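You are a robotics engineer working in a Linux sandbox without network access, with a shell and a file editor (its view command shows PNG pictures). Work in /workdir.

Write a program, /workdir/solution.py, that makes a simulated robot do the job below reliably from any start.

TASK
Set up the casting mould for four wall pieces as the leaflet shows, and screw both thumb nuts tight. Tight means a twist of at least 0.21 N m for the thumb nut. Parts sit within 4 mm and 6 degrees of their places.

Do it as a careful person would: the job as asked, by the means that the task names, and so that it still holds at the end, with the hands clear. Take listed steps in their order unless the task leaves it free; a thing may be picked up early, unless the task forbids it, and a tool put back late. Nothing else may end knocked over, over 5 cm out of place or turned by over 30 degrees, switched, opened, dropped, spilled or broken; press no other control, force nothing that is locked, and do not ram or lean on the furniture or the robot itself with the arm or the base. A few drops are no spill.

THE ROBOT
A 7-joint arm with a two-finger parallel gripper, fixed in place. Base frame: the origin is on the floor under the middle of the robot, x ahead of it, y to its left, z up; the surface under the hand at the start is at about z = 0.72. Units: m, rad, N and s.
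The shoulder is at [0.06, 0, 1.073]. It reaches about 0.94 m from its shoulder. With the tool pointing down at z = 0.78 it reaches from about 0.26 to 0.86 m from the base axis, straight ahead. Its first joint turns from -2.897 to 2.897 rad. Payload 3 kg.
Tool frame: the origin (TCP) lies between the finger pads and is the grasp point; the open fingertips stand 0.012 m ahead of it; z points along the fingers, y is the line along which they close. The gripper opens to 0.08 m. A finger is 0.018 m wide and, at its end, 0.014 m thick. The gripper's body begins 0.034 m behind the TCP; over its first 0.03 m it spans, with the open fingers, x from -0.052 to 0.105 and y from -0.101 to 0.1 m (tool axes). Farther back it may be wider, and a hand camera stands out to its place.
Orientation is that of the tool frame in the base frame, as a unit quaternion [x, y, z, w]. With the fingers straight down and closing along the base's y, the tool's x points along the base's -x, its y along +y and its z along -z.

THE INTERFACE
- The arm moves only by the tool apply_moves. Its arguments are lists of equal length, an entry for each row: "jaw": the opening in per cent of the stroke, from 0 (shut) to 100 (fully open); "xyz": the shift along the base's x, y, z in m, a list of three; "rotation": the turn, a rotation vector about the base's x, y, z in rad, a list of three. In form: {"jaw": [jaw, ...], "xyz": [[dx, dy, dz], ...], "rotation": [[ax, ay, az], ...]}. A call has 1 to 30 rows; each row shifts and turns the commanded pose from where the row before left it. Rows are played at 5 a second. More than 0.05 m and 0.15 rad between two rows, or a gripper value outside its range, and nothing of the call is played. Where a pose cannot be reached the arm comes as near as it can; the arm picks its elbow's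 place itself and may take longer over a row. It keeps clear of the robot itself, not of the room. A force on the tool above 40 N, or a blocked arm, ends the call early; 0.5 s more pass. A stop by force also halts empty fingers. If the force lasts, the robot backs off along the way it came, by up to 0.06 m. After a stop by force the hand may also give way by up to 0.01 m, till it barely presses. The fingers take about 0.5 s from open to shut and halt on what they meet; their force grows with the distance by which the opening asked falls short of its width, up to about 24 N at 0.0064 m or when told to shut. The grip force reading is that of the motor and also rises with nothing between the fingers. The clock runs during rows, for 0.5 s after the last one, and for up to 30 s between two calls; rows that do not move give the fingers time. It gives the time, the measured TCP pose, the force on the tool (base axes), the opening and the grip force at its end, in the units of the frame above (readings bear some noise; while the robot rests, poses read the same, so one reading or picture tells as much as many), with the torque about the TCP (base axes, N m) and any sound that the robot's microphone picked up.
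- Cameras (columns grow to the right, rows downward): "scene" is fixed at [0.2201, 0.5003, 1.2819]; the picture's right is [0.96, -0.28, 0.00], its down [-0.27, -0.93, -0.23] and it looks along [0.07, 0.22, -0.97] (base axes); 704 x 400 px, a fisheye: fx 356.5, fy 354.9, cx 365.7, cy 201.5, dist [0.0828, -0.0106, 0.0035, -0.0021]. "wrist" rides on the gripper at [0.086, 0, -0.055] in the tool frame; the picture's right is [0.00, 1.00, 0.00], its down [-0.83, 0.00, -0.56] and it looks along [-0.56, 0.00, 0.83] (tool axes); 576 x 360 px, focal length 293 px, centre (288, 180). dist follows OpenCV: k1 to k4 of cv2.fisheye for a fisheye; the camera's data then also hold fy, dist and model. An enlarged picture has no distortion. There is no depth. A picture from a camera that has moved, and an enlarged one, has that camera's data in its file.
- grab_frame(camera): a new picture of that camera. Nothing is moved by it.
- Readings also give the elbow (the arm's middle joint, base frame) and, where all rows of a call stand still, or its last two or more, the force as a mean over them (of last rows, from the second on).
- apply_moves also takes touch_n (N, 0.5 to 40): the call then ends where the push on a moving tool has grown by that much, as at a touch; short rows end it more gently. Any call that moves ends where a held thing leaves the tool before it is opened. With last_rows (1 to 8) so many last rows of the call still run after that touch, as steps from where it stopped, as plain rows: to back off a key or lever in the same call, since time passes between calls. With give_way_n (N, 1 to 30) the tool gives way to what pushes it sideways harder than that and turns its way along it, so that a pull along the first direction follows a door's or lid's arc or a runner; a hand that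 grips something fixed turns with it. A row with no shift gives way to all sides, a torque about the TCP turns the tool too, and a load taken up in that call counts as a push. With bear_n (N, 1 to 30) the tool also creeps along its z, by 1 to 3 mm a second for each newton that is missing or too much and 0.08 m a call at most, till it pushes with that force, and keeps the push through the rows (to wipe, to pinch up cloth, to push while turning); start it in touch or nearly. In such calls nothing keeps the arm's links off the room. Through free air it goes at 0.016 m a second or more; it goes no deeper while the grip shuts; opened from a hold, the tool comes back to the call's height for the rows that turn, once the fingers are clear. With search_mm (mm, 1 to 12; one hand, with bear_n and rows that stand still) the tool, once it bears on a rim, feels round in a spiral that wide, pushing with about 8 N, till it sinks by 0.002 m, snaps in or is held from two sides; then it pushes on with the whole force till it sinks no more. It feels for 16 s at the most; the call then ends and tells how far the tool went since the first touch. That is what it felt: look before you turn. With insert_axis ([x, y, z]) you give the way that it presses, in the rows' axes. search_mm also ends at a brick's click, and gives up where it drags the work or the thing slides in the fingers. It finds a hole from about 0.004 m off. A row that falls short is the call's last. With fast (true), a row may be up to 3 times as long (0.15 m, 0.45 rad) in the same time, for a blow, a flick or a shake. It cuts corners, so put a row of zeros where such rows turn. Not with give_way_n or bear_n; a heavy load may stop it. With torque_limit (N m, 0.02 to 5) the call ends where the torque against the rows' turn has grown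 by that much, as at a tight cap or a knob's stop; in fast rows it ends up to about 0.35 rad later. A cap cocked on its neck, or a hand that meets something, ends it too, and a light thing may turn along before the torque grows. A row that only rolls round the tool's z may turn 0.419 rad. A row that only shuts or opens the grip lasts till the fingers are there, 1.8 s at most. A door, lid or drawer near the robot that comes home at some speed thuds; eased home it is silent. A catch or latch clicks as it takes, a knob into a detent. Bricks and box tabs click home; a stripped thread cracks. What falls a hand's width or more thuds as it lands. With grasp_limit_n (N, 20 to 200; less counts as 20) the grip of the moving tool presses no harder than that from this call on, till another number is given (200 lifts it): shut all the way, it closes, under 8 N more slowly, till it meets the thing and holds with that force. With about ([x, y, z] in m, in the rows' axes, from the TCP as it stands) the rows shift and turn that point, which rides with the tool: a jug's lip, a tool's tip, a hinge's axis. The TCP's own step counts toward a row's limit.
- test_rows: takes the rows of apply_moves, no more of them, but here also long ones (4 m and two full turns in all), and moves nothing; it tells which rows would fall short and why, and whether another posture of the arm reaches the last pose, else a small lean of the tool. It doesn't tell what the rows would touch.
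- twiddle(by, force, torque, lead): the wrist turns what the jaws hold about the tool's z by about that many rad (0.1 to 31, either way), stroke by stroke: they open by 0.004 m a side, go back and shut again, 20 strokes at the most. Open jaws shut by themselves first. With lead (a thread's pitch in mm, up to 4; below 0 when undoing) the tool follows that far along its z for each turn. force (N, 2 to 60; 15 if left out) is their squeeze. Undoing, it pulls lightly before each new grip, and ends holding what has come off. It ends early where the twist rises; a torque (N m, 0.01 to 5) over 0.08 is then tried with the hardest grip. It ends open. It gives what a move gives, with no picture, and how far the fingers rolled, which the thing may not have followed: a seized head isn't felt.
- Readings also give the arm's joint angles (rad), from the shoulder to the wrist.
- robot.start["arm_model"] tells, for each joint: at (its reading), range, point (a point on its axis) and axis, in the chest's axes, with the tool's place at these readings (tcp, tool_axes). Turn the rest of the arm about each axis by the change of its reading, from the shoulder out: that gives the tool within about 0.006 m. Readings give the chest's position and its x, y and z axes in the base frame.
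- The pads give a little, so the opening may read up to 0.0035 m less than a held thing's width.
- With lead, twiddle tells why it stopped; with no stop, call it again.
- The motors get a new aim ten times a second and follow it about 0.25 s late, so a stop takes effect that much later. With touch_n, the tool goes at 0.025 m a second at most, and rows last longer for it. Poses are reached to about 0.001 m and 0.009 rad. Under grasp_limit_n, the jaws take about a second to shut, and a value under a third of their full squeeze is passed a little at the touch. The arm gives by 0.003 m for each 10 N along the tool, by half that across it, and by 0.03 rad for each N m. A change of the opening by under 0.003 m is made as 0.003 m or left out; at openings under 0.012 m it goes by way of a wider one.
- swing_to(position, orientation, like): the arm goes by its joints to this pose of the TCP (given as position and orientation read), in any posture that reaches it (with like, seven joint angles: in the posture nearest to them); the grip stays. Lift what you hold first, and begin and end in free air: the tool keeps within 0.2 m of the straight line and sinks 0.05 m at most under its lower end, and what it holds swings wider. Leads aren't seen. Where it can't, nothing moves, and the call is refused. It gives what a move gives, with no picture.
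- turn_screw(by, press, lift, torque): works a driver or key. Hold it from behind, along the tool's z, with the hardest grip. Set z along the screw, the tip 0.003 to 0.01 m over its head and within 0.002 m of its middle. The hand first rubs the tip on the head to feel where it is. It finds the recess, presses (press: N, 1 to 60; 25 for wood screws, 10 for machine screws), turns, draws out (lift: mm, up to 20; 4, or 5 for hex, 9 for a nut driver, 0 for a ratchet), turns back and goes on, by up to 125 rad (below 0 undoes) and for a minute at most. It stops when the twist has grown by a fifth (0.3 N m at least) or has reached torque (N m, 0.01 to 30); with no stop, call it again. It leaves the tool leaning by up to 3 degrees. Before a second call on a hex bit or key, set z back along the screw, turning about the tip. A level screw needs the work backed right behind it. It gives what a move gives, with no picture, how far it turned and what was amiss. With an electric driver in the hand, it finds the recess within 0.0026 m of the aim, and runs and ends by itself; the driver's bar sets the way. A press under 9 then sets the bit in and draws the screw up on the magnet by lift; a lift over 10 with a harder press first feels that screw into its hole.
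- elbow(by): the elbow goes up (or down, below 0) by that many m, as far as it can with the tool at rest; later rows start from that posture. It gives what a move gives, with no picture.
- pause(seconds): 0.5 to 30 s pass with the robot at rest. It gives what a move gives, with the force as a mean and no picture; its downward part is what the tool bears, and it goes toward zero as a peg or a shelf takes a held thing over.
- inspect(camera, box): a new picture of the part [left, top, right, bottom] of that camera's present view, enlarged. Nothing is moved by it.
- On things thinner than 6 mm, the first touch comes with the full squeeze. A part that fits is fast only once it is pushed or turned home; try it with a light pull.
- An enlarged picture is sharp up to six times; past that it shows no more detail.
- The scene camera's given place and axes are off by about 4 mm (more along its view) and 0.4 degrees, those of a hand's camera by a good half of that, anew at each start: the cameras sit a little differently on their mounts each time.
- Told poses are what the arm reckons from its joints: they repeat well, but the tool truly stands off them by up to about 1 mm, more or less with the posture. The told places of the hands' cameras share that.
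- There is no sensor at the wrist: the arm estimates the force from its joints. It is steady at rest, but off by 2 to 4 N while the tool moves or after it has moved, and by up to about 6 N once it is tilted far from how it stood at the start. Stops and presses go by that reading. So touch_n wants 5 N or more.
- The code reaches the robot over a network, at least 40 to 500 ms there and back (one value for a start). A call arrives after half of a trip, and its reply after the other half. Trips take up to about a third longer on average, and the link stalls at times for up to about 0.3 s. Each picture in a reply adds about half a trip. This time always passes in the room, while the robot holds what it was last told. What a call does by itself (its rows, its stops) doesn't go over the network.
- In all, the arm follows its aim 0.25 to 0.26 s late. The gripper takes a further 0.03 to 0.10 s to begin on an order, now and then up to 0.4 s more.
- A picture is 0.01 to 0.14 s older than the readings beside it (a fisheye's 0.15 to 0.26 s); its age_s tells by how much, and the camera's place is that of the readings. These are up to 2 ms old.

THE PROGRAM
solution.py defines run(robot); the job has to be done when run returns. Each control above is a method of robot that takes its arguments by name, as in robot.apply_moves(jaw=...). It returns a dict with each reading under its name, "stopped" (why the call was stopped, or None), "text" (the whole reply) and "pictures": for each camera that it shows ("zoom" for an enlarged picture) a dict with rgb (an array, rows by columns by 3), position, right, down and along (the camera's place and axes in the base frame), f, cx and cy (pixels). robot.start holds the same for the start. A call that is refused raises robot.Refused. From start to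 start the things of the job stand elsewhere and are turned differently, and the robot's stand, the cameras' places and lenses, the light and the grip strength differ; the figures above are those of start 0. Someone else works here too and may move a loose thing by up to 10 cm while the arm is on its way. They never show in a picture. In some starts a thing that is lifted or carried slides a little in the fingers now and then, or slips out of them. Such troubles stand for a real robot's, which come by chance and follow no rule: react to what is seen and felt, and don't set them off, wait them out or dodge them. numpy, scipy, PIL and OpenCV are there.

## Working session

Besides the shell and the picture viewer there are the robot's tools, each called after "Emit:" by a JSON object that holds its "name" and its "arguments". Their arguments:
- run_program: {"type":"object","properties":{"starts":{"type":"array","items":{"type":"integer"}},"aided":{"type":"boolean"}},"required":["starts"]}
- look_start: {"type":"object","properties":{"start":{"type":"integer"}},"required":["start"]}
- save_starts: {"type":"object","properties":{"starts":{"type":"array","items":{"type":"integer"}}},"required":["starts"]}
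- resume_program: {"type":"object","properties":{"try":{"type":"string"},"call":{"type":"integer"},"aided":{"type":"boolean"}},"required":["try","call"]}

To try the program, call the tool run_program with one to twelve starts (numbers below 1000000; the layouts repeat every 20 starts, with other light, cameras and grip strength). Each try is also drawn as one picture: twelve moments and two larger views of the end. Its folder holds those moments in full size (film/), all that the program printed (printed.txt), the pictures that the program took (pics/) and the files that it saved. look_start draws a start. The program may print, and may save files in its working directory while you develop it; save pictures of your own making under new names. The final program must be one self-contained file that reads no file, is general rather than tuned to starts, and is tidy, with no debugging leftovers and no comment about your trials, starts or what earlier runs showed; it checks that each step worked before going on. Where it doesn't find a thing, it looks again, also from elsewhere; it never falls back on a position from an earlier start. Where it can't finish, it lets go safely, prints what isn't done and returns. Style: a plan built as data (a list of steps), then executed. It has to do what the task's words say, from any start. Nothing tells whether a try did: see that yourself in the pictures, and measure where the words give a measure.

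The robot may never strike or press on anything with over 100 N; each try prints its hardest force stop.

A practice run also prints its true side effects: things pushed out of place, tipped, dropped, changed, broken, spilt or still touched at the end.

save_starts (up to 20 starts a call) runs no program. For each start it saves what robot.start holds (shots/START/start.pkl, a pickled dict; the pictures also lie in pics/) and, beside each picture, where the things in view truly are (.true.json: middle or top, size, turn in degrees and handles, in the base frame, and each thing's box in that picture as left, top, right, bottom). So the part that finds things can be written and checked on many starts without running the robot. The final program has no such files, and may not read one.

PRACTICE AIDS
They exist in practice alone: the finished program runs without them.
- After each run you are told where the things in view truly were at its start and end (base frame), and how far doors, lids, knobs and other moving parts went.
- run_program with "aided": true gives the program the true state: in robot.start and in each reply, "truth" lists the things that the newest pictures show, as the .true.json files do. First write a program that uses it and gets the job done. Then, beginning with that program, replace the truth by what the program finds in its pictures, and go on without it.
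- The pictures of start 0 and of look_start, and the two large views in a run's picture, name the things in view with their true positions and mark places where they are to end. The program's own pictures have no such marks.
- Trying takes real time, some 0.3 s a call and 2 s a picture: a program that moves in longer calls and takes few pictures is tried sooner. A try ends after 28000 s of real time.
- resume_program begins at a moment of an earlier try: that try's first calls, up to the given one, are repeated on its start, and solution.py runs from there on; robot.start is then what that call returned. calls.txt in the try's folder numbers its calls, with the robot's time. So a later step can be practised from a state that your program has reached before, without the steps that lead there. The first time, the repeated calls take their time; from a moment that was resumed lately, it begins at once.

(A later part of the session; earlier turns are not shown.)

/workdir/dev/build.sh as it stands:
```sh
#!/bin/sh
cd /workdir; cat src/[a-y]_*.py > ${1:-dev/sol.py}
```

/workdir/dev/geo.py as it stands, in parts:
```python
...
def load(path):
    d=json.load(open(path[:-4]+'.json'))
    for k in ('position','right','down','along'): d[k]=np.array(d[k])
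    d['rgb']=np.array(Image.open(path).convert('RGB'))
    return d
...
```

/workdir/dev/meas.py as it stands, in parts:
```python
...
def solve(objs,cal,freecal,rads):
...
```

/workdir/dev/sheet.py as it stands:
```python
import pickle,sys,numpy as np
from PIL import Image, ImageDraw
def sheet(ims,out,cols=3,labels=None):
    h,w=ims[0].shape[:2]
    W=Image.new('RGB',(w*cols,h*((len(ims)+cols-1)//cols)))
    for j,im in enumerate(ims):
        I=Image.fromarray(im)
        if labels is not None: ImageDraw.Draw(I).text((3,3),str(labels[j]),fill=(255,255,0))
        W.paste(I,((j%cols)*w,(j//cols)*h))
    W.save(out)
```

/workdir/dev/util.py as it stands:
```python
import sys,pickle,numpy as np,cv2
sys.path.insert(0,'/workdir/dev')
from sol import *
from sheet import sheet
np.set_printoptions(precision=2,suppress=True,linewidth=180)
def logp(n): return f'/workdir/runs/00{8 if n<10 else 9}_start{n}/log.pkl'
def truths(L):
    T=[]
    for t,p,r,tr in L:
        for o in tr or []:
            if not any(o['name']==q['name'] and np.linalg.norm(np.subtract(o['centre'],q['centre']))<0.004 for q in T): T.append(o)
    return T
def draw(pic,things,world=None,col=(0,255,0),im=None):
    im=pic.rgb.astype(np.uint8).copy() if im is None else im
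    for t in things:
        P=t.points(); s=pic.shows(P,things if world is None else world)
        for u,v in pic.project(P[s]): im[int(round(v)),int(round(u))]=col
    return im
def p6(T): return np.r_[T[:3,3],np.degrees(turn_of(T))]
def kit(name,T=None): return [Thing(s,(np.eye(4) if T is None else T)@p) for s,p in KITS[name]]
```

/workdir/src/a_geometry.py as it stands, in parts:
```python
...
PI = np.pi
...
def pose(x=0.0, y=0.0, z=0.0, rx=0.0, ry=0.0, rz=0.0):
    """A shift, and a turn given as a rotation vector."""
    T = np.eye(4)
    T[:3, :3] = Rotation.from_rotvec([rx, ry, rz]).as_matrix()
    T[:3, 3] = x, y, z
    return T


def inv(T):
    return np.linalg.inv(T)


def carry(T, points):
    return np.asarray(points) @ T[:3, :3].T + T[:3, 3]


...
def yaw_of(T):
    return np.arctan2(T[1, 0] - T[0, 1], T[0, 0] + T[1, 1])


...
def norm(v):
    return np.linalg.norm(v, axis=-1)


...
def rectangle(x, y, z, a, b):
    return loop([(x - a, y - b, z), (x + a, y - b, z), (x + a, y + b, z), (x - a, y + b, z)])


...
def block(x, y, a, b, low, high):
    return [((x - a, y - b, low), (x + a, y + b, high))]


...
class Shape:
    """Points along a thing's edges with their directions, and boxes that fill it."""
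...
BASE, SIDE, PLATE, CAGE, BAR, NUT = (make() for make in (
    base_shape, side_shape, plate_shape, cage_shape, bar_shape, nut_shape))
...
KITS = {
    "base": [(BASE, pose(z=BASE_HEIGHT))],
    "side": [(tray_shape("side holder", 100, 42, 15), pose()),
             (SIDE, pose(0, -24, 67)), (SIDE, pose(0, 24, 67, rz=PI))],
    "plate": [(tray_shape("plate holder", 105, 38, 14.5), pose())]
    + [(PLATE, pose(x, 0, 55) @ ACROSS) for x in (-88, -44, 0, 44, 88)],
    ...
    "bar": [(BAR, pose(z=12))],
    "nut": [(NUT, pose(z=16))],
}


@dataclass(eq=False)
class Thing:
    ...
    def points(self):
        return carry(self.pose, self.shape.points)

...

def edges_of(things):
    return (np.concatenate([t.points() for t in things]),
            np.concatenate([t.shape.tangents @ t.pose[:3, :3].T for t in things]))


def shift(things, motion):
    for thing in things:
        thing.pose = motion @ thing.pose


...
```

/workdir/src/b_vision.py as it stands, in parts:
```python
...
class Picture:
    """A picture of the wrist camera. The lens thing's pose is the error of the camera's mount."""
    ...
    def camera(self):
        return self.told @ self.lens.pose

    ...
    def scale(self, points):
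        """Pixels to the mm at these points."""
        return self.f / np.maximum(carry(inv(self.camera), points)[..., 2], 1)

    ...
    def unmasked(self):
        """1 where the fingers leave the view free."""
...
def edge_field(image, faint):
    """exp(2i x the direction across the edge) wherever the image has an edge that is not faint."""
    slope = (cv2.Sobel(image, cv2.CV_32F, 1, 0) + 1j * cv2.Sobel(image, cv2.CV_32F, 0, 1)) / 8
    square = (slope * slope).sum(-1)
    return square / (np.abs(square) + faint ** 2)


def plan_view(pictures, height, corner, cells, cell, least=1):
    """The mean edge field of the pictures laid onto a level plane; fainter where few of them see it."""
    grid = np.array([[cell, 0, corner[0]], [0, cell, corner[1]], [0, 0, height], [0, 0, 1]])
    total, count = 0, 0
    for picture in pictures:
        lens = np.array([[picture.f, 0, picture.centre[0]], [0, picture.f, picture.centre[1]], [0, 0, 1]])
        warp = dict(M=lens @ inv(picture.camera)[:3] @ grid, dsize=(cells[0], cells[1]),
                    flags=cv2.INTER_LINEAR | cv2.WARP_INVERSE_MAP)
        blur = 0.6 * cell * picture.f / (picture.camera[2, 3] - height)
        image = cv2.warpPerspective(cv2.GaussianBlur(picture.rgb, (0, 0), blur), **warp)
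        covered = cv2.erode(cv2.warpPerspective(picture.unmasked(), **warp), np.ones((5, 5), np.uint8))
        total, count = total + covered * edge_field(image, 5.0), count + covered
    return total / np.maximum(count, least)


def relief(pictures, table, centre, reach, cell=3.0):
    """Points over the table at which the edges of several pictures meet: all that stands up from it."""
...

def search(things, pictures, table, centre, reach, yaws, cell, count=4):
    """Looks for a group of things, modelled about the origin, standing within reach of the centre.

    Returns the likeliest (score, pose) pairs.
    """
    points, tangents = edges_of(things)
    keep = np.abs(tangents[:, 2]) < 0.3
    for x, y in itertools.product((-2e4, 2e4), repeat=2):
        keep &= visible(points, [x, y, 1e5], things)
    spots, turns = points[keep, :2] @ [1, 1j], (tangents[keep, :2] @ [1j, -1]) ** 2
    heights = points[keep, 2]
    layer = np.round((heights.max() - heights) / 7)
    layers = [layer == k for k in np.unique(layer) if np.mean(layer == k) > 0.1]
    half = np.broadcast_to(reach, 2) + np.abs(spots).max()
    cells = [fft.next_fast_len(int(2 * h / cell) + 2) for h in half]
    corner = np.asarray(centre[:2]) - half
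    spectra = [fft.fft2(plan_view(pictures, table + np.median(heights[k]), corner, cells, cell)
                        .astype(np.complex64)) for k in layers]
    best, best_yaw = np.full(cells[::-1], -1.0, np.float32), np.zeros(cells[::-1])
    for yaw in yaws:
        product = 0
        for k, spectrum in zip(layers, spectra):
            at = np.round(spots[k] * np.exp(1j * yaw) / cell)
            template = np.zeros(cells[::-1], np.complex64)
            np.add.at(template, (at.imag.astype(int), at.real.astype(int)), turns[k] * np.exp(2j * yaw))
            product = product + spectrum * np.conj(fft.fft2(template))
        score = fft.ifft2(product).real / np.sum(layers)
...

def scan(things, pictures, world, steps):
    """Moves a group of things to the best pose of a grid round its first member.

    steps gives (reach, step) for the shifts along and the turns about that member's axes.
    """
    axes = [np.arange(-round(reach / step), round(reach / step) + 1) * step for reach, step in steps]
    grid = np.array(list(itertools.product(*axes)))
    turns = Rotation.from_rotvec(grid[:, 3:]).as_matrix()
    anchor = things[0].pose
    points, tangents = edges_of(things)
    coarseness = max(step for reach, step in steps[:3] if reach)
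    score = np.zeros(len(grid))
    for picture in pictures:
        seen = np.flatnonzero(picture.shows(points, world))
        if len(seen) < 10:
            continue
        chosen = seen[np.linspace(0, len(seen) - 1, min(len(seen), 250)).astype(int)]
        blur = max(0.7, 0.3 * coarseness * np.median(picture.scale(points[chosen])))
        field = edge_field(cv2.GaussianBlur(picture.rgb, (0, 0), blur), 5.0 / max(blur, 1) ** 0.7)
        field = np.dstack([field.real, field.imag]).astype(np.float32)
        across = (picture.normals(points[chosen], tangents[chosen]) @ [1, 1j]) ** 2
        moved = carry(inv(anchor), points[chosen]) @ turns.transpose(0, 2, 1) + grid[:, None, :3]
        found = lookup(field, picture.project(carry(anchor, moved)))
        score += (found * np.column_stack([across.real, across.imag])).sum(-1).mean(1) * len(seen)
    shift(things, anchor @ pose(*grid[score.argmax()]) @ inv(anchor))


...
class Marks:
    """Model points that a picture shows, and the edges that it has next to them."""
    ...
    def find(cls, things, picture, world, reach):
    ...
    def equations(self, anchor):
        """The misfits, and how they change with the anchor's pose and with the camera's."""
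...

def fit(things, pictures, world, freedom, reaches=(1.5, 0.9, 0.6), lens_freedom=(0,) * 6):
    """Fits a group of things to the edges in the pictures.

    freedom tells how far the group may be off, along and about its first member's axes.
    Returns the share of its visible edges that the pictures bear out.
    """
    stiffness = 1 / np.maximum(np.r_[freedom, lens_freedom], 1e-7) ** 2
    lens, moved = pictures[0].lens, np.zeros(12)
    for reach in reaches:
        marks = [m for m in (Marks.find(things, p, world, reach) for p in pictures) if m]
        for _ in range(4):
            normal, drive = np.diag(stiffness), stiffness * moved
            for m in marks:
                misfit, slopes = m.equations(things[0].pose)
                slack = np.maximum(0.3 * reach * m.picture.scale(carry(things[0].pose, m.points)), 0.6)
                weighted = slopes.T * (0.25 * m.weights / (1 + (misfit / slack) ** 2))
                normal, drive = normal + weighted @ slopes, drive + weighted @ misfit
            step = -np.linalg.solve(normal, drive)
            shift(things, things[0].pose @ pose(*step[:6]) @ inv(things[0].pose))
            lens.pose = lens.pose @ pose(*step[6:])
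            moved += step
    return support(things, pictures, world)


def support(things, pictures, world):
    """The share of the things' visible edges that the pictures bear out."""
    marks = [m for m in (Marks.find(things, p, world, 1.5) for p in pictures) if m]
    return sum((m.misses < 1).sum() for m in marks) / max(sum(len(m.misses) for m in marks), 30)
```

Emit:
{"name": "run_program", "arguments": {"starts": [0,6,9,16,4,8]}}

```text
start 0: the program ran to its end; ended at 47 s after 40 calls; force stops 0; side effects: none; picture: runs/011_start0/film.png
truly, at the start (base frame, m): mould side middle [0.256, 0.699, 0.756], turned -37.0 degrees; mould side middle [0.285, 0.738, 0.756], turned 143.0 degrees; mould plate middle [0.063, 0.638, 0.75], turned -40.0 degrees; mould plate middle [0.096, 0.609, 0.75], turned -40.0 degrees; mould plate middle [0.13, 0.581, 0.75], turned -40.0 degrees; mould plate middle [0.164, 0.553, 0.75], turned -40.0 degrees; mould plate middle [0.197, 0.524, 0.75], turned -40.0 degrees; wire cage middle [0.598, 0.309, 0.758], turned -42.0 degrees; wire cage middle [0.633, 0.277, 0.758], turned -42.0 degrees; wire cage middle [0.669, 0.245, 0.758], turned -42.0 degrees; wire cage middle [0.705, 0.212, 0.758], turned -42.0 degrees; clamp bar middle [0.374, 0.259, 0.726], turned -53.0 degrees; thumb nut middle [0.503, 0.281, 0.728], turned 119.0 degrees; thumb nut middle [0.333, 0.398, 0.728], turned 161.0 degrees; plate holder middle [0.13, 0.581, 0.727], turned -40.0 degrees; wash tile middle [-0.071, 0.707, 0.724], turned -42.0 degrees
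truly, at the end (base frame, m): mould side middle [0.256, 0.699, 0.756], turned -37.0 degrees; mould side middle [0.285, 0.738, 0.756], turned 143.0 degrees; mould plate middle [0.063, 0.638, 0.75], turned -40.0 degrees; mould plate middle [0.096, 0.609, 0.75], turned -40.0 degrees; mould plate middle [0.13, 0.581, 0.75], turned -40.0 degrees; mould plate middle [0.164, 0.553, 0.75], turned -40.0 degrees; mould plate middle [0.197, 0.524, 0.75], turned -40.0 degrees; wire cage middle [0.598, 0.309, 0.758], turned -42.0 degrees; wire cage middle [0.633, 0.277, 0.758], turned -42.0 degrees; wire cage middle [0.669, 0.245, 0.758], turned -42.0 degrees; wire cage middle [0.705, 0.212, 0.758], turned -42.0 degrees; clamp bar middle [0.374, 0.259, 0.726], turned -53.0 degrees; thumb nut middle [0.503, 0.281, 0.728], turned 119.0 degrees; thumb nut middle [0.333, 0.398, 0.728], turned 161.0 degrees
[(0.88, array([408., 468.])), (0.62, array([431., 448.]))]
cal None [0.5 0.9 0.1] 436 [-47. -46. 208.]
cal None [1.  1.2 0.2] 514 [-46.  47. 208.]
cal None [0.8 0.2 0.1] 493 [ 46. -47. 208.]
cal None [ 0.3 -0.1 -0.1] 635 [ 16.  16. 219.]

start 6: the program ran to its end; ended at 45 s after 40 calls; force stops 0; side effects: none; picture: runs/011_start6/film.png
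truly, at the start (base frame, m): mould side middle [0.56, 0.263, 0.756], turned -108.0 degrees; mould side middle [0.606, 0.249, 0.756], turned 72.0 degrees; mould plate middle [0.391, 0.31, 0.75], turned -73.0 degrees; mould plate middle [0.403, 0.268, 0.75], turned -73.0 degrees; mould plate middle [0.416, 0.226, 0.75], turned -73.0 degrees; mould plate middle [0.429, 0.184, 0.75], turned -73.0 degrees; mould plate middle [0.442, 0.142, 0.75], turned -73.0 degrees; wire cage middle [0.588, -0.239, 0.758], turned -93.0 degrees; wire cage middle [0.586, -0.287, 0.758], turned -93.0 degrees; wire cage middle [0.583, -0.335, 0.758], turned -93.0 degrees; wire cage middle [0.58, -0.383, 0.758], turned -93.0 degrees; clamp bar middle [0.398, -0.114, 0.726], turned -88.0 degrees; thumb nut middle [0.441, -0.357, 0.728], turned 45.0 degrees; thumb nut middle [0.412, -0.415, 0.728], turned 5.0 degrees; cage holder middle [0.584, -0.311, 0.746], turned -93.0 degrees; orange wall segment middle [0.403, -0.579, 0.766], turned -94.0 degrees
truly, at the end (base frame, m): mould side middle [0.56, 0.263, 0.756], turned -108.0 degrees; mould side middle [0.606, 0.249, 0.756], turned 72.0 degrees; mould plate middle [0.391, 0.31, 0.75], turned -73.0 degrees; mould plate middle [0.403, 0.268, 0.75], turned -73.0 degrees; mould plate middle [0.416, 0.226, 0.75], turned -73.0 degrees; mould plate middle [0.429, 0.184, 0.75], turned -73.0 degrees; mould plate middle [0.442, 0.142, 0.75], turned -73.0 degrees; wire cage middle [0.586, -0.287, 0.758], turned -93.0 degrees; wire cage middle [0.583, -0.335, 0.758], turned -93.0 degrees; wire cage middle [0.58, -0.383, 0.758], turned -93.0 degrees; clamp bar middle [0.398, -0.114, 0.726], turned -88.0 degrees; small wall piece middle [0.52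, 0.43, 0.736], turned -89.0 degrees; wash tile middle [0.4, 0.45, 0.724], turned -87.0 degrees; red wall piece middle [0.52, 0.53, 0.741], turned -88.0 degrees
[(0.92, array([578., -54.])), (0.64, array([578., -79.]))]
cal None [-0.4  0.9 -0.7] 373 [-66.  -0. 208.]
cal None [ 0.7  0.8 -0.4] 435 [ -0.  66. 208.]
cal None [ 0.2 -0.3 -0.3] 449 [  0. -66. 208.]
cal None [ 0.4 -0.3 -0.3] 574 [ 23.   0. 219.]

start 9: the program ran to its end; ended at 46 s after 40 calls; force stops 0; side effects: none; picture: runs/011_start9/film.png
truly, at the start (base frame, m): mould side middle [0.339, 0.608, 0.756], turned -50.0 degrees; mould side middle [0.376, 0.639, 0.756], turned 130.0 degrees; mould plate middle [0.15, 0.665, 0.75], turned -43.0 degrees; mould plate middle [0.182, 0.636, 0.75], turned -43.0 degrees; mould plate middle [0.214, 0.606, 0.75], turned -43.0 degrees; mould plate middle [0.246, 0.576, 0.75], turned -43.0 degrees; mould plate middle [0.279, 0.546, 0.75], turned -43.0 degrees; wire cage middle [0.706, 0.358, 0.758], turned -73.0 degrees; wire cage middle [0.72, 0.312, 0.758], turned -73.0 degrees; wire cage middle [0.734, 0.266, 0.758], turned -73.0 degrees; wire cage middle [0.747, 0.22, 0.758], turned -73.0 degrees; clamp bar middle [0.327, 0.305, 0.726], turned 131.0 degrees; thumb nut middle [0.712, 0.001, 0.728], turned 3.0 degrees; thumb nut middle [0.675, 0.145, 0.728], turned -50.0 degrees; plate holder middle [0.214, 0.606, 0.727], turned -43.0 degrees; wash tile middle [0.0, 0.636, 0.724], turned -42.0 degrees
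truly, at the end (base frame, m): mould side middle [0.339, 0.608, 0.756], turned -50.0 degrees; mould side middle [0.376, 0.639, 0.756], turned 130.0 degrees; mould plate middle [0.15, 0.665, 0.75], turned -43.0 degrees; mould plate middle [0.182, 0.636, 0.75], turned -43.0 degrees; mould plate middle [0.214, 0.606, 0.75], turned -43.0 degrees; mould plate middle [0.246, 0.576, 0.75], turned -43.0 degrees; mould plate middle [0.279, 0.546, 0.75], turned -43.0 degrees; wire cage middle [0.706, 0.358, 0.758], turned -73.0 degrees; wire cage middle [0.72, 0.312, 0.758], turned -73.0 degrees; wire cage middle [0.734, 0.266, 0.758], turned -73.0 degrees; wire cage middle [0.747, 0.22, 0.758], turned -73.0 degrees; clamp bar middle [0.327, 0.305, 0.726], turned 131.0 degrees; thumb nut middle [0.712, 0.001, 0.728], turned 3.0 degrees; thumb nut middle [0.675, 0.145, 0.728], turned -50.0 degrees; wash tile middle [0.0, 0.636, 0.724], turned -42.0 degrees
[(0.91, array([483., 393.])), (0.63, array([503., 371.]))]
cal None [-0.3 -0.7 -0.2] 429 [-47. -46. 208.]
cal None [-0.5 -0.5  0. ] 496 [-46.  47. 208.]
cal None [ 0.5 -1.   0.3] 500 [ 46. -47. 208.]
cal None [-0.4 -1.7  0. ] 631 [ 16.  16. 219.]

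start 16: the program ran to its end; ended at 57 s after 40 calls; force stops 0; side effects: none; picture: runs/011_start16/film.png
truly, at the start (base frame, m): mould side middle [0.15, 0.745, 0.756], turned -40.0 degrees; mould side middle [0.181, 0.782, 0.756], turned 140.0 degrees; mould plate middle [-0.014, 0.609, 0.75], turned -37.0 degrees; mould plate middle [0.021, 0.583, 0.75], turned -37.0 degrees; mould plate middle [0.056, 0.556, 0.75], turned -37.0 degrees; mould plate middle [0.091, 0.53, 0.75], turned -37.0 degrees; mould plate middle [0.127, 0.504, 0.75], turned -37.0 degrees; wire cage middle [0.572, 0.419, 0.758], turned -48.0 degrees; wire cage middle [0.604, 0.383, 0.758], turned -48.0 degrees; wire cage middle [0.636, 0.347, 0.758], turned -48.0 degrees; wire cage middle [0.668, 0.311, 0.758], turned -48.0 degrees; clamp bar middle [0.303, 0.365, 0.726], turned -53.0 degrees; thumb nut middle [0.449, 0.129, 0.728], turned 75.0 degrees; thumb nut middle [0.5, 0.525, 0.728], turned -45.0 degrees; plate holder middle [0.056, 0.556, 0.727], turned -37.0 degrees; leaflet middle [0.569, 0.672, 0.853], turned -46.0 degrees
truly, at the end (base frame, m): mould side middle [0.15, 0.745, 0.756], turned -40.0 degrees; mould side middle [0.181, 0.782, 0.756], turned 140.0 degrees; mould plate middle [-0.014, 0.609, 0.75], turned -37.0 degrees; mould plate middle [0.021, 0.583, 0.75], turned -37.0 degrees; mould plate middle [0.056, 0.556, 0.75], turned -37.0 degrees; mould plate middle [0.091, 0.53, 0.75], turned -37.0 degrees; mould plate middle [0.127, 0.504, 0.75], turned -37.0 degrees; wire cage middle [0.572, 0.419, 0.758], turned -48.0 degrees; wire cage middle [0.604, 0.383, 0.758], turned -48.0 degrees; wire cage middle [0.636, 0.347,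 0.758], turned -48.0 degrees; wire cage middle [0.668, 0.311, 0.758], turned -48.0 degrees; clamp bar middle [0.303, 0.365, 0.726], turned -53.0 degrees; thumb nut middle [0.449, 0.129, 0.728], turned 75.0 degrees; thumb nut middle [0.5, 0.525, 0.728], turned -45.0 degrees
[(0.87, array([336., 541.])), (0.62, array([316., 561.]))]
cal None [ 0.5  0.6 -0.5] 462 [-47. -46. 208.]
cal None [0.9 0.7 0.5] 547 [-46.  47. 208.]
cal None [ 1.2 -0.6  0. ] 506 [ 46. -47. 208.]
cal None [ 0.4 -1.4  0.4] 654 [ 16.  16. 219.]

start 4: the program ran to its end; ended at 45 s after 40 calls; force stops 0; side effects: none; picture: runs/011_start4/film.png
truly, at the start (base frame, m): mould side middle [0.313, 0.757, 0.756], turned -40.0 degrees; mould side middle [0.344, 0.794, 0.756], turned 140.0 degrees; mould plate middle [0.105, 0.698, 0.75], turned -29.0 degrees; mould plate middle [0.143, 0.676, 0.75], turned -29.0 degrees; mould plate middle [0.181, 0.655, 0.75], turned -29.0 degrees; mould plate middle [0.22, 0.633, 0.75], turned -29.0 degrees; mould plate middle [0.258, 0.612, 0.75], turned -29.0 degrees; wire cage middle [0.601, 0.319, 0.758], turned -66.0 degrees; wire cage middle [0.621, 0.275, 0.758], turned -66.0 degrees; wire cage middle [0.641, 0.231, 0.758], turned -66.0 degrees; wire cage middle [0.66, 0.187, 0.758], turned -66.0 degrees; clamp bar middle [0.355, 0.466, 0.726], turned -42.0 degrees; thumb nut middle [0.481, 0.341, 0.728], turned -100.0 degrees; thumb nut middle [0.68, 0.447, 0.728], turned -86.0 degrees
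truly, at the end (base frame, m): mould side middle [0.313, 0.757, 0.756], turned -40.0 degrees; mould side middle [0.344, 0.794, 0.756], turned 140.0 degrees; mould plate middle [0.105, 0.698, 0.75], turned -29.0 degrees; mould plate middle [0.143, 0.676, 0.75], turned -29.0 degrees; mould plate middle [0.181, 0.655, 0.75], turned -29.0 degrees; mould plate middle [0.22, 0.633, 0.75], turned -29.0 degrees; mould plate middle [0.258, 0.612, 0.75], turned -29.0 degrees; wire cage middle [0.601, 0.319, 0.758], turned -66.0 degrees; wire cage middle [0.621, 0.275, 0.758], turned -66.0 degrees; wire cage middle [0.641, 0.231, 0.758], turned -66.0 degrees; wire cage middle [0.66, 0.187, 0.758], turned -66.0 degrees; clamp bar middle [0.355, 0.466, 0.726], turned -42.0 degrees; thumb nut middle [0.481, 0.341, 0.728], turned -100.0 degrees; thumb nut middle [0.68, 0.447, 0.728], turned -86.0 degrees
[(0.84, array([478., 536.])), (0.62, array([453., 561.]))]
cal None [ 0.4 -0.  -0.5] 531 [-47. -46. 208.]
cal None [ 0.1  0.  -0.2] 607 [-46.  47. 208.]
cal None [ 1.3 -0.7 -0.1] 590 [ 46. -47. 208.]
cal None [ 1.8 -6.1 -0.9] 731 [ 16.  16. 219.]

start 8: the program ran to its end; ended at 44 s after 40 calls; force stops 0; side effects: none; picture: runs/011_start8/film.png
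truly, at the start (base frame, m): mould side middle [0.668, -0.159, 0.756], turned -146.0 degrees; mould side middle [0.694, -0.199, 0.756], turned 34.0 degrees; mould plate middle [0.639, -0.004, 0.75], turned -164.0 degrees; mould plate middle [0.597, -0.016, 0.75], turned -164.0 degrees; mould plate middle [0.555, -0.028, 0.75], turned -164.0 degrees; mould plate middle [0.512, -0.04, 0.75], turned -164.0 degrees; mould plate middle [0.47, -0.053, 0.75], turned -164.0 degrees; wire cage middle [0.38, -0.547, 0.758], turned -145.0 degrees; wire cage middle [0.341, -0.575, 0.758], turned -145.0 degrees; wire cage middle [0.301, -0.602, 0.758], turned -145.0 degrees; wire cage middle [0.262, -0.63, 0.758], turned -145.0 degrees; clamp bar middle [0.146, -0.475, 0.726], turned 45.0 degrees; thumb nut middle [0.416, -0.23, 0.728], turned -96.0 degrees; thumb nut middle [0.175, -0.698, 0.728], turned 85.0 degrees; plate holder middle [0.555, -0.028, 0.727], turned -164.0 degrees; side holder middle [0.681, -0.179, 0.727], turned -146.0 degrees
truly, at the end (base frame, m): mould side middle [0.668, -0.159, 0.756], turned -146.0 degrees; mould side middle [0.694, -0.199, 0.756], turned 34.0 degrees; mould plate middle [0.639, -0.004, 0.75], turned -164.0 degrees; mould plate middle [0.597, -0.016, 0.75], turned -164.0 degrees; mould plate middle [0.555, -0.028, 0.75], turned -164.0 degrees; mould plate middle [0.512, -0.04, 0.75], turned -164.0 degrees; mould plate middle [0.47, -0.053, 0.75], turned -164.0 degrees; wire cage middle [0.38, -0.547, 0.758], turned -145.0 degrees; wire cage middle [0.341, -0.575, 0.758], turned -145.0 degrees; wire cage middle [0.301, -0.602, 0.758], turned -145.0 degrees; wire cage middle [0.262, -0.63, 0.758], turned -145.0 degrees; clamp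 bar middle [0.146, -0.475, 0.726], turned 45.0 degrees; thumb nut middle [0.416, -0.23, 0.728], turned -96.0 degrees; thumb nut middle [0.175, -0.698, 0.728], turned 85.0 degrees; wash tile middle [0.707, 0.141, 0.724], turned -132.0 degrees
[(0.84, array([ 468., -342.])), (0.63, array([ 448., -362.]))]
cal None [-0.8 -0.5 -0.2] 384 [-48.  46. 208.]
cal None [ 0.4 -0.8  0.1] 458 [ 46.  48. 208.]
cal None [-0.8 -1.   0.2] 449 [-46. -48. 208.]
cal None [-0.9 -0.4  0.4] 586 [ 16. -16. 219.]
```

```bash
cd /workdir/dev; cat > t_sv.py <<'EOF'
from util import *
import time
lay=pickle.load(open('lay.pkl','rb'))
names={'side':'mould side','plate':'mould plate','cage':'wire cage','bar':'clamp bar','nut':'thumb nut'}
ims=[]
for n in (0,6,9,16,4,8):
    L=pickle.load(open(f'../runs/011_start{n}/log.pkl','rb')); lens=Thing(None,np.eye(4)); T=lay[n][2]
    G={k:[Picture(p,80,lens) for t,p in L if t==k] for k in('find','cal','survey')}
    F=search(kit('base'),G['find'],720,np.array([380,0.]),(520,860),np.arange(0,PI,0.035),2.5)
    B=kit('base',F[0][1]); t0=time.time()
    s=fit(B,G['cal'],B,(10,10,2,0,0,.1),(6,4,3,2,1.2,.8,.6),(3,3,5,.007,.007,.007))
    print(n,f'sup {s:.2f} {time.time()-t0:.1f}s',p6(B[0].pose),p6(lens.pose),[round(float(support(B,[p],B)),2) for p in G['cal']])
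    c=B[0].pose[:3,3]
    for k in names:
        t0=time.time()
        yaws=np.arange(0,PI,0.035) if k!='nut' else [0,PI/12]
        F=search(kit(k),G['survey'],720,c,560,yaws,2.5 if k!='nut' else 1.5)
        s=''
        C=np.array([o['centre'][:2] for o in T if o['name']==names.get(k)])*1000
        for sc,P in F:
            d=(norm(C-P[:2,3]).min() if k=='nut' else norm(C.mean(0)-P[:2,3]))
            s+=f' | {sc:.2f} d{d:.0f}'
        print('  ',k,f'{time.time()-t0:.1f}s',s)
    t0=time.time(); C=relief(G['survey'],720,c,650); print('   relief',len(C),time.time()-t0)
    P=lay[n][0]; q=carry(inv(P),C); im=np.zeros((400,650,3),np.uint8)
    for x,y,z in q[np.argsort(q[:,2])]:
        col=cv2.applyColorMap(np.uint8([[np.clip(z+20,0,255)]]),cv2.COLORMAP_JET)[0,0][::-1]
        cv2.circle(im,(int(325+x/2),int(230-y/2)),2,[int(v) for v in col],-1)
    cv2.rectangle(im,(325-62,230-31),(325+62,230+31),(255,255,255))
    ims.append(im)
    if n==9: sheet([p.rgb.astype(np.uint8) for p in G['survey'][2:8]+G['cal'][::4]],'/tmp/s1.png',3)
sheet(ims,'/tmp/s.png',3,(0,6,9,16,4,8))
EOF
python t_sv.py
```

```text
0 sup 0.89 1.1s [409.62 466.72 740.02   0.    -0.   134.93] [ 0.55 -0.85 -5.59  0.05 -0.14  0.1 ] [0.87, 0.95, 0.93, 0.84, 0.85, 0.96, 0.79, 0.85, 0.85, 0.96, 0.89, 0.93]
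   side 1.3s  | 0.46 d1 | 0.33 d318 | 0.32 d268 | 0.31 d307
   plate 1.2s  | 0.78 d2 | 0.62 d44 | 0.60 d45 | 0.44 d88
   cage 1.2s  | 0.63 d0 | 0.45 d48 | 0.42 d50 | 0.33 d95
   bar 0.7s  | 0.93 d1 | 0.67 d25 | 0.66 d179 | 0.66 d25
   nut 0.6s  | 0.93 d0 | 0.90 d1 | 0.48 d61 | 0.48 d125
   relief 18426 4.267256736755371
6 sup 0.66 1.1s [575.64 -53.22 742.08  -0.    -0.    90.29] [ 2.05  4.98 -1.64  0.43 -0.33 -0.36] [0.86, 0.86, 0.92, 0.74, 0.81, 0.71, 0.27, 0.18, 0.16, 0.85, 0.61, 0.82]
   side 1.5s  | 0.49 d10 | 0.30 d26 | 0.29 d336 | 0.29 d47
   plate 1.4s  | 0.77 d10 | 0.62 d37 | 0.60 d51 | 0.46 d81
   cage 1.4s  | 0.58 d11 | 0.43 d44 | 0.42 d53 | 0.29 d585
   bar 0.8s  | 0.90 d8 | 0.66 d21 | 0.64 d31 | 0.57 d46
   nut 0.6s  | 0.84 d10 | 0.81 d9 | 0.39 d177 | 0.36 d356
   relief 17088 4.69391942024231
9 sup 0.93 1.1s [481.45 395.63 740.6   -0.     0.   135.17] [ 0.49  2.62 -3.14  0.13  0.26 -0.29] [0.94, 0.97, 0.92, 0.94, 0.92, 0.98, 0.88, 0.94, 0.95, 0.95, 0.89, 0.91]
   side 1.2s  | 0.51 d2 | 0.33 d240 | 0.32 d290 | 0.29 d264
   plate 1.3s  | 0.78 d1 | 0.61 d44 | 0.57 d44 | 0.48 d87
   cage 1.5s  | 0.74 d1 | 0.52 d47 | 0.52 d47 | 0.37 d97
   bar 0.8s  | 0.93 d1 | 0.65 d26 | 0.64 d27 | 0.64 d136
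   nut 0.5s  | 0.91 d2 | 0.90 d2 | 0.42 d291 | 0.39 d998
   relief 18811 4.853424072265625
16 sup 0.91 0.9s [339.56 537.69 740.91   0.    -0.   134.98] [-1.    0.96  2.61  0.02  0.04  0.07] [0.91, 0.97, 0.95, 0.9, 0.93, 0.97, 0.79, 0.91, 0.9, 0.94, 0.86, 0.89]
   side 1.2s  | 0.46 d1 | 0.33 d310 | 0.32 d262 | 0.29 d304
   plate 1.0s  | 0.78 d3 | 0.63 d43 | 0.60 d45 | 0.48 d87
   cage 1.1s  | 0.68 d2 | 0.49 d49 | 0.48 d48 | 0.33 d97
   bar 0.7s  | 0.91 d1 | 0.67 d24 | 0.65 d26 | 0.63 d137
   nut 0.5s  | 0.95 d1 | 0.92 d1 | 0.47 d272 | 0.47 d733
   relief 16913 4.215724945068359
4 sup 0.94 1.1s [480.26 538.2  740.93   0.    -0.   134.83] [ 0.87  1.85  0.87 -0.06 -0.33  0.18] [0.96, 0.98, 0.96, 0.97, 0.88, 0.95, 0.9, 0.86, 0.92, 0.98, 0.94, 0.91]
   side 1.4s  | 0.51 d2 | 0.31 d283 | 0.30 d309 | 0.30 d282
   plate 1.1s  | 0.77 d2 | 0.60 d45 | 0.59 d45 | 0.45 d89
   cage 1.1s  | 0.69 d2 | 0.51 d48 | 0.50 d48 | 0.33 d97
   bar 0.7s  | 0.92 d1 | 0.66 d25 | 0.64 d107 | 0.63 d28
   nut 0.5s  | 0.92 d1 | 0.91 d1 | 0.41 d281 | 0.39 d73
   relief 15254 4.112181663513184
8 sup 0.93 1.2s [ 467.76 -338.94  741.15   -0.     -0.     45.31] [ 1.86  0.02  0.17 -0.13  0.06 -0.1 ] [0.93, 0.93, 0.96, 0.97, 0.91, 0.97, 0.89, 0.94, 0.94, 0.95, 0.89, 0.9]
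   side 1.3s  | 0.52 d2 | 0.33 d34 | 0.31 d295 | 0.31 d38
   plate 1.2s  | 0.82 d2 | 0.65 d42 | 0.61 d46 | 0.50 d87
   cage 1.2s  | 0.66 d3 | 0.51 d46 | 0.49 d49 | 0.35 d94
   bar 0.6s  | 0.91 d3 | 0.65 d25 | 0.65 d29 | 0.60 d342
   nut 0.4s  | 0.91 d1 | 0.90 d3 | 0.41 d180 | 0.41 d260
   relief 17454 3.888516902923584
```

View /tmp/s.png

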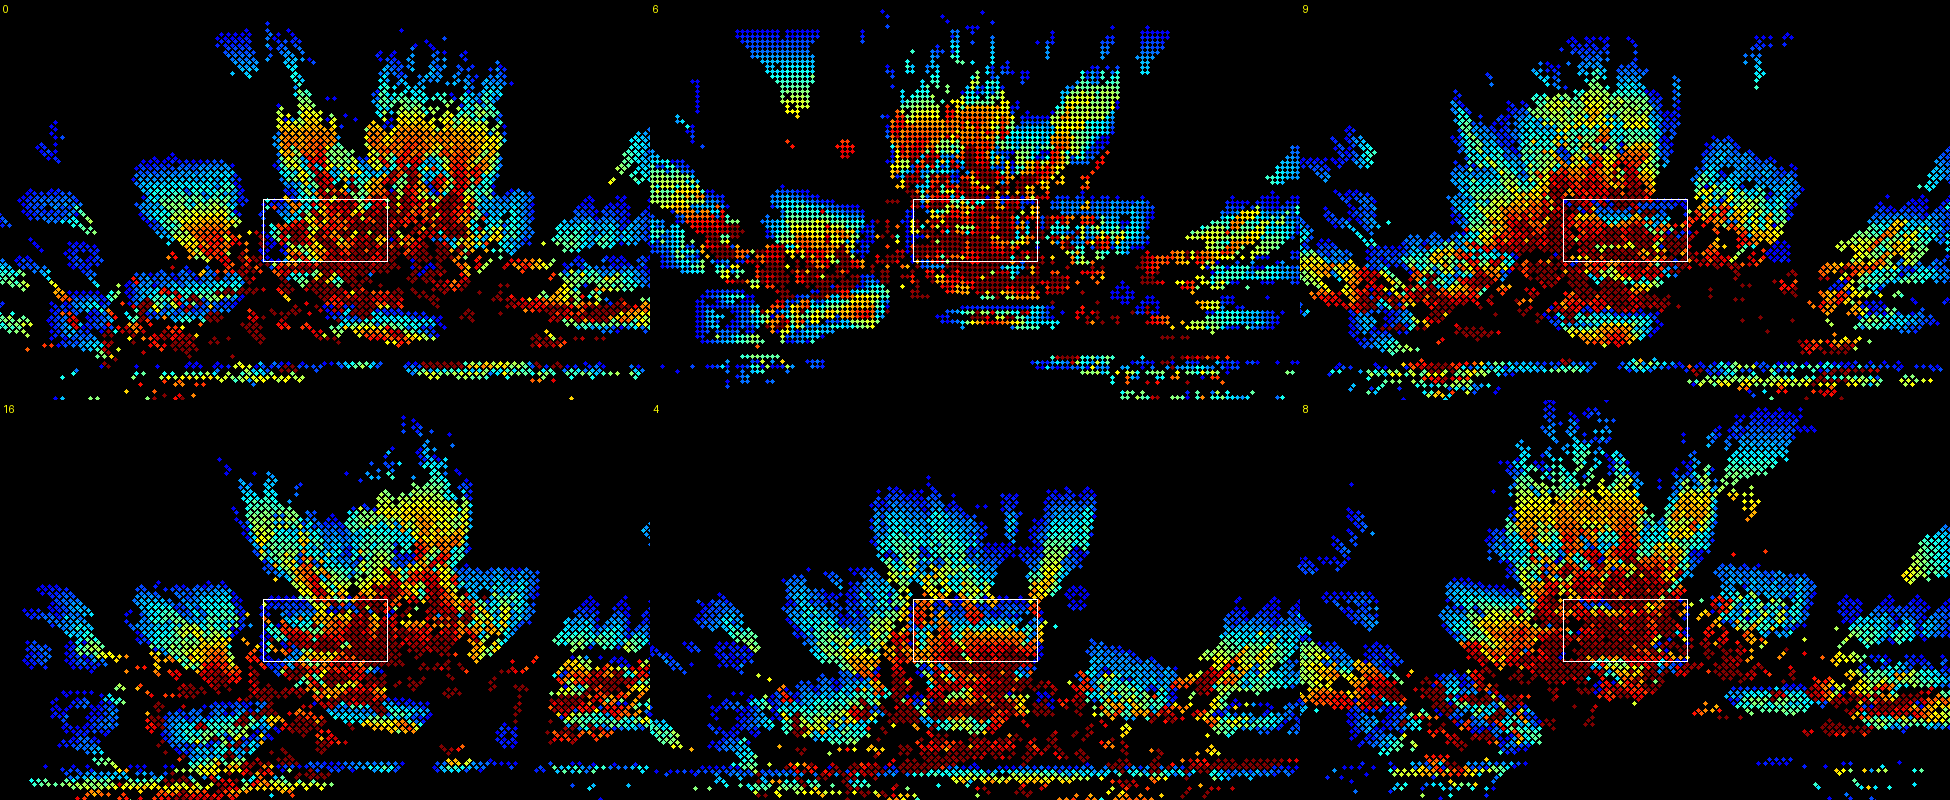

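```bash
cd /workdir; python - <<'EOF'
s=open('src/b_vision.py').read()
a=s.index('def plan_view'); b=s.index('def search(')
s=s[:a]+'''def plan_views(pictures, height, corner, cells, cell):
    """Each picture laid onto a level plane, with a mask of the cells that it covers."""
    grid = np.array([[cell, 0, corner[0]], [0, cell, corner[1]], [0, 0, height], [0, 0, 1]])
    for picture in pictures:
        lens = np.array([[picture.f, 0, picture.centre[0]], [0, picture.f, picture.centre[1]], [0, 0, 1]])
        warp = dict(M=lens @ inv(picture.camera)[:3] @ grid, dsize=tuple(cells),
                    flags=cv2.INTER_LINEAR | cv2.WARP_INVERSE_MAP)
        blur = 0.6 * cell * picture.f / (picture.camera[2, 3] - height)
        yield (cv2.warpPerspective(cv2.GaussianBlur(picture.rgb, (0, 0), blur), **warp),
               cv2.erode(cv2.warpPerspective(picture.unmasked(), **warp), np.ones((5, 5), np.uint8)))


def plan_edges(pictures, *plane):
    """The mean edge field of the pictures on a level plane."""
    total, count = 0, 0
    for image, covered in plan_views(pictures, *plane):
        total, count = total + covered * edge_field(image, 5.0), count + covered
    return (total / np.maximum(count, 1)).astype(np.complex64)


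def busy_spots(pictures, height, centre, reach, cell=3.0):
    """Points at this height through which no picture sees a plain surface."""
    corner, cells = centre[:2] - reach, [int(2 * reach / cell)] * 2
    busy, count = True, 0
    for image, covered in plan_views(pictures, height, corner, cells, cell):
        sharp = covered * (np.abs(edge_field(image, 14.0)) > 0.5)
        busy, count = busy & (cv2.dilate(sharp, np.ones((5, 5), np.uint8)) >= covered), count + covered
    solid = cv2.erode((busy & (count >= 2)).astype(np.uint8), np.ones((3, 3), np.uint8))
    rows, columns = np.nonzero(solid[::2, ::2])
    return np.column_stack([corner[0] + 2 * cell * columns, corner[1] + 2 * cell * rows, rows * 0 + height])


'''+s[b:]
s=s.replace('''    spectra = [fft.fft2(plan_view(pictures, table + np.median(heights[k]), corner, cells, cell)
                        .astype(np.complex64)) for k in layers]
''','''    spectra = [fft.fft2(plan_edges(pictures, table + np.median(heights[k]), corner, cells, cell))
               for k in layers]
''')
a=s.index('def fit(things'); b=s.index('def support(')
s=s[:a]+'''def marks_of(things, pictures, world, reach):
    return [m for m in (Marks.find(things, p, world, reach) for p in pictures) if m]


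def fit(things, pictures, world, freedom, reaches=(1.5, 0.9, 0.6), lens_freedom=(0,) * 6, given=None):
    """Fits a group of things to the edges in the pictures, or to the given marks.

    freedom tells how far the group may be off, along and about its first member's axes.
    Returns the share of its visible edges that the pictures bear out.
    """
    stiffness = 1 / np.maximum(np.r_[freedom, lens_freedom], 1e-7) ** 2
    lens, moved = pictures[0].lens, np.zeros(12)
    for reach in reaches:
        marks = given or marks_of(things, pictures, world, reach)
        for _ in range(4):
            normal, drive = np.diag(stiffness), stiffness * moved
            for m in marks:
                misfit, slopes = m.equations(things[0].pose)
                slack = np.maximum(0.3 * reach * m.picture.scale(carry(things[0].pose, m.points)), 0.6)
                weighted = slopes.T * (0.25 * m.weights / (1 + (misfit / slack) ** 2))
                normal, drive = normal + weighted @ slopes, drive + weighted @ misfit
            step = -np.linalg.solve(normal, drive)
            shift(things, things[0].pose @ pose(*step[:6]) @ inv(things[0].pose))
            lens.pose = lens.pose @ pose(*step[6:])
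            moved += step
    return support(things, pictures, world)


'''+s[b:]
s=s.replace("marks = [m for m in (Marks.find(things, p, world, 1.5) for p in pictures) if m]","marks = marks_of(things, pictures, world, 1.5)")
s=s.replace('''def scan(things, pictures, world, steps):
    """Moves a group of things to the best pose of a grid round its first member.

    steps gives (reach, step) for the shifts along and the turns about that member's axes.
    """
    axes = [np.arange(-round(reach / step), round(reach / step) + 1) * step for reach, step in steps]
''','''def scan(things, pictures, world, **spans):
    """Moves a group of things to the best pose of a grid round its first member.

    Each span is (reach, step) for a shift along, or a turn about, one of that member's axes.
    """
    steps = [spans.get(axis, (0, 1)) for axis in ("x", "y", "z", "rx", "ry", "rz")]
    axes = [np.arange(-round(reach / step), round(reach / step) + 1) * step for reach, step in steps]
''')
open('src/b_vision.py','w').write(s)
s=open('src/a_geometry.py').read()
s=s.replace('''    "nut": [(NUT, pose(z=16))],
''','''    "nut": [(NUT, pose(z=16))],
    "leaflet": [(Shape("leaflet", [((-210, 0, 1), (210, 0, 1))], block(0, 1, 210, 1, 0, 1), 4), pose()),
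                (Shape("leaflet", [((x, 0, 0), (x, 0, 297)) for x in (-210, 210)],
                       block(0, 2, 210, 2, 0, 297), 4), pose(rx=-0.47))],
''')
s=s.replace('''def edges_of(things)''','''def kit(name, at=np.eye(4)):
    return [Thing(shape, at @ place) for shape, place in KITS[name]]


def edges_of(things)''')
open('src/a_geometry.py','w').write(s)
EOF
sed -i '/^def kit/d' dev/util.py; dev/build.sh; cd dev; cat > t_sv.py <<'EOF'
from util import *
import time
lay=pickle.load(open('lay.pkl','rb'))
ims=[];ims2=[]
for n in (0,6,9,16,4,8):
    L=pickle.load(open(f'../runs/011_start{n}/log.pkl','rb')); lens=Thing(None,np.eye(4)); T=lay[n][2]
    G={k:[Picture(p,80,lens) for t,p in L if t==k] for k in('find','cal','survey')}
    F=search(kit('base'),G['find'],720,np.array([380,0.]),(520,860),np.arange(0,PI,0.035),2.5)
    B=kit('base',F[0][1]); t0=time.time(); marks=[]
    if B[0].pose[:2,1]@B[0].pose[:2,3]<0: B[0].pose=B[0].pose@pose(rz=PI)
    for i in range(4):
        ps=G['cal'][3*i:3*i+3]; b=[Thing(BASE,B[0].pose)]
        scan(b,ps[:1],b,x=(18,2),y=(18,2),z=(9,3),rz=(.03,.015))
        s=fit(b,ps,b,(3,3,3,.01,.01,.02),(2.5,1.5,1,.6)); print('   ',round(s,2),p6(inv(B[0].pose)@b[0].pose))
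        marks+=marks_of(b,ps,b,.6)
    fit(B,G['cal'],B,(10,10,2,0,0,.1),(20,8,3,1),(4,4,5,.008,.008,.008),marks)
    print(n,p6(B[0].pose),p6(lens.pose))
    s=fit(B,G['cal']+G['survey'],B,(10,10,2,0,0,.1),(2,1.2,.8),(4,4,5,.008,.008,.008))
    print(n,f'sup {s:.2f} {time.time()-t0:.1f}s',p6(B[0].pose),p6(lens.pose),[round(float(support(B,[p],B)),2) for p in G['cal']])
    P=B[0].pose; tz=P[2,3]-20
    F=search(kit('leaflet')[:1],G['survey'],tz,carry(P,[0,200,0]),200,yaw_of(P)+np.arange(-.45,.45,.01),2.5)
    Lf=kit('leaflet',F[0][1]); scan(Lf,G['survey'],[],x=(60,3),y=(3,3)); s=fit(Lf,G['survey'],[],(10,3,0,0,0,.02),(5,3))
    print('   leaflet',[round(float(f[0]),2) for f in F],p6(inv(P)@F[0][1]),p6(inv(P)@Lf[0].pose),s, carry(Lf[0].pose,[0,96.5,0]))
    ims2.append(draw(G['survey'][5],Lf,[],(255,0,0)))
    t0=time.time(); C=busy_spots(G['survey'],tz+40,P[:3,3],700); print('   busy',len(C),time.time()-t0)
    q=carry(inv(P),C); im=np.zeros((400,650,3),np.uint8)
    for x,y,z in q: cv2.circle(im,(int(325+x/2),int(230-y/2)),1,(255,255,0),-1)
    cv2.rectangle(im,(325-62,230-31),(325+62,230+31),(255,255,255))
    for x,y,z in carry(inv(P),Lf[0].points()): cv2.circle(im,(int(325+x/2),int(230-y/2)),1,(255,0,0),-1)
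    ims.append(im)
sheet(ims+[cv2.resize(i,(650,400)) for i in ims2],'/tmp/s.png',3,(0,6,9,16,4,8)*2)
EOF
python t_sv.py
```

```text
    0.92 [ 2.04  3.83 -4.01 -0.    0.09  0.73]
    0.9 [ 6.06 -0.15 -4.6   0.14 -0.02  0.73]
    0.82 [-1.85 -0.54 -3.72 -0.    0.12  0.75]
    0.92 [ 2.02  1.36 -5.67  0.04  0.34  0.73]
0 [409.63 466.71 740.02   0.     0.   -45.09] [ 0.62 -0.84 -5.57  0.05 -0.16  0.12]
0 sup 0.86 2.9s [409.62 466.72 740.01   0.     0.   -45.01] [ 0.61 -1.03 -5.47  0.02 -0.15  0.04] [0.87, 0.96, 0.94, 0.84, 0.86, 0.95, 0.79, 0.85, 0.85, 0.96, 0.89, 0.93]
   leaflet [0.81, 0.79, 0.76, 0.74] [129.07  91.49 -20.     0.    -0.     0.57] [128.66  90.79 -20.     0.    -0.     0.08] 0.8014545454545454 [632.95 508.22 720.01]
   busy 4858 0.18360424041748047
    0.95 [ 0.37 -4.96  0.62  0.22  0.46 -0.06]
    0.96 [ 7.74 -3.08 -0.05  0.58 -0.07 -0.04]
    0.89 [  2.17 -12.77   0.47  -0.17   0.24  -0.01]
    0.92 [-0.79 -5.22 -1.55  0.18  0.62 -0.24]
6 [570.49 -58.86 740.29   0.     0.   -90.81] [-0.65 -1.68 -1.45  0.17 -0.86  0.65]
6 sup 0.72 2.8s [570.52 -58.89 740.37   0.     0.   -90.29] [-1.44 -1.35 -1.59  0.22 -0.68  0.15] [0.92, 0.91, 0.94, 0.94, 0.89, 0.97, 0.85, 0.92, 0.87, 0.86, 0.77, 0.82]
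   leaflet [0.95, 0.9, 0.88, 0.83] [ 75.8  139.88 -20.    -0.    -0.    15.47] [ 73.6  139.21 -20.    -0.    -0.    15.03] 0.5220883534136547 [ 802.69 -108.62  720.37]
   busy 4279 0.17452454566955566
    0.94 [-1.44  0.33 -3.12  0.07 -0.15  0.38]
    0.95 [-2.84 -1.6  -3.04 -0.02 -0.16  0.44]
    0.91 [-3.05  1.9  -3.21  0.16  0.11  0.42]
    0.91 [-0.79 -1.46 -3.    0.19  0.05  0.53]
9 [481.45 395.63 740.59  -0.    -0.   -44.81] [ 0.45  2.62 -3.14  0.13  0.27 -0.31]
9 sup 0.94 3.0s [481.46 395.63 740.66  -0.    -0.   -45.03] [ 0.79  2.59 -3.11  0.12  0.19 -0.11] [0.95, 0.97, 0.92, 0.94, 0.93, 0.97, 0.88, 0.94, 0.95, 0.96, 0.89, 0.91]
   leaflet [0.98, 0.93, 0.92, 0.89] [-107.82  179.8   -20.      0.      0.      3.44] [-106.9   179.54  -20.      0.      0.      3.42] 0.9027027027027027 [597.   670.31 720.66]
   busy 5347 0.16814637184143066
    0.94 [ 4.04 -1.77  2.54  0.04 -0.08  0.65]
    0.94 [2.73 1.16 2.26 0.11 0.06 0.68]
    0.85 [ 7.07 -0.48  2.71  0.24  0.08  0.66]
    0.92 [ 4.24 -0.75  3.5   0.06  0.14  0.72]
16 [339.57 537.68 740.92   0.     0.   -45.03] [-0.99  0.94  2.62  0.02  0.03  0.08]
16 sup 0.88 3.1s [339.56 537.7  740.97   0.     0.   -45.02] [-1.01  1.14  2.67  0.06  0.04  0.08] [0.91, 0.98, 0.96, 0.9, 0.88, 0.97, 0.79, 0.91, 0.9, 0.94, 0.87, 0.9]
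   leaflet [0.93, 0.89, 0.86, 0.84] [ 63.65 163.96 -20.    -0.    -0.    -0.57] [ 65.66 163.75 -20.    -0.    -0.    -0.67] 0.8178694158075601 [570.85 674.42 720.97]
   busy 4925 0.16323041915893555
    0.97 [-1.2   0.65  0.54 -0.06  0.11  0.73]
    0.96 [-2.58  3.6  -0.11  0.26  0.13  0.81]
    0.92 [2.15 2.18 0.38 0.02 0.07 0.77]
    0.95 [-0.85  0.63  1.39 -0.01  0.48  0.78]
4 [480.29 538.17 740.87   0.     0.   -45.21] [ 0.93  1.93  0.94 -0.04 -0.34  0.21]
4 sup 0.94 2.9s [480.26 538.21 740.94   0.     0.   -45.  ] [ 0.45  2.12  0.94 -0.01 -0.24  0.03] [0.96, 0.98, 0.96, 0.97, 0.87, 0.96, 0.9, 0.9, 0.92, 0.97, 0.94, 0.91]
   leaflet [0.98, 0.94, 0.91, 0.89] [ 14.14 181.61 -20.    -0.    -0.    -0.57] [ 12.36 182.15 -20.    -0.    -0.    -0.2 ] 0.8912237330037083 [686.27 726.26 720.94]
   busy 4504 0.20101022720336914
    0.95 [ 0.66 -2.97  1.06 -0.15 -0.07 -0.96]
    0.97 [-2.26 -4.46  0.58  0.13  0.18 -0.9 ]
    0.91 [-0.63 -0.23  0.92  0.13 -0.1  -0.92]
    0.91 [ 1.06 -2.95  0.75 -0.05  0.2  -0.89]
8 [ 467.75 -338.96  741.12    0.     -0.   -134.65] [ 1.81  0.02  0.21 -0.13  0.07 -0.13]
8 sup 0.93 3.0s [ 467.75 -338.95  741.13    0.     -0.   -134.9 ] [ 2.06 -0.12  0.12 -0.16  0.01  0.11] [0.93, 0.94, 0.95, 0.97, 0.94, 0.97, 0.88, 0.94, 0.93, 0.95, 0.88, 0.89]
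   leaflet [0.98, 0.92, 0.92, 0.86] [-41.8  154.11 -20.    -0.    -0.     3.44] [-39.76 155.08 -20.    -0.    -0.     2.97] 0.8793103448275862 [ 677.45 -484.75  721.13]
   busy 5570 0.16038036346435547
```

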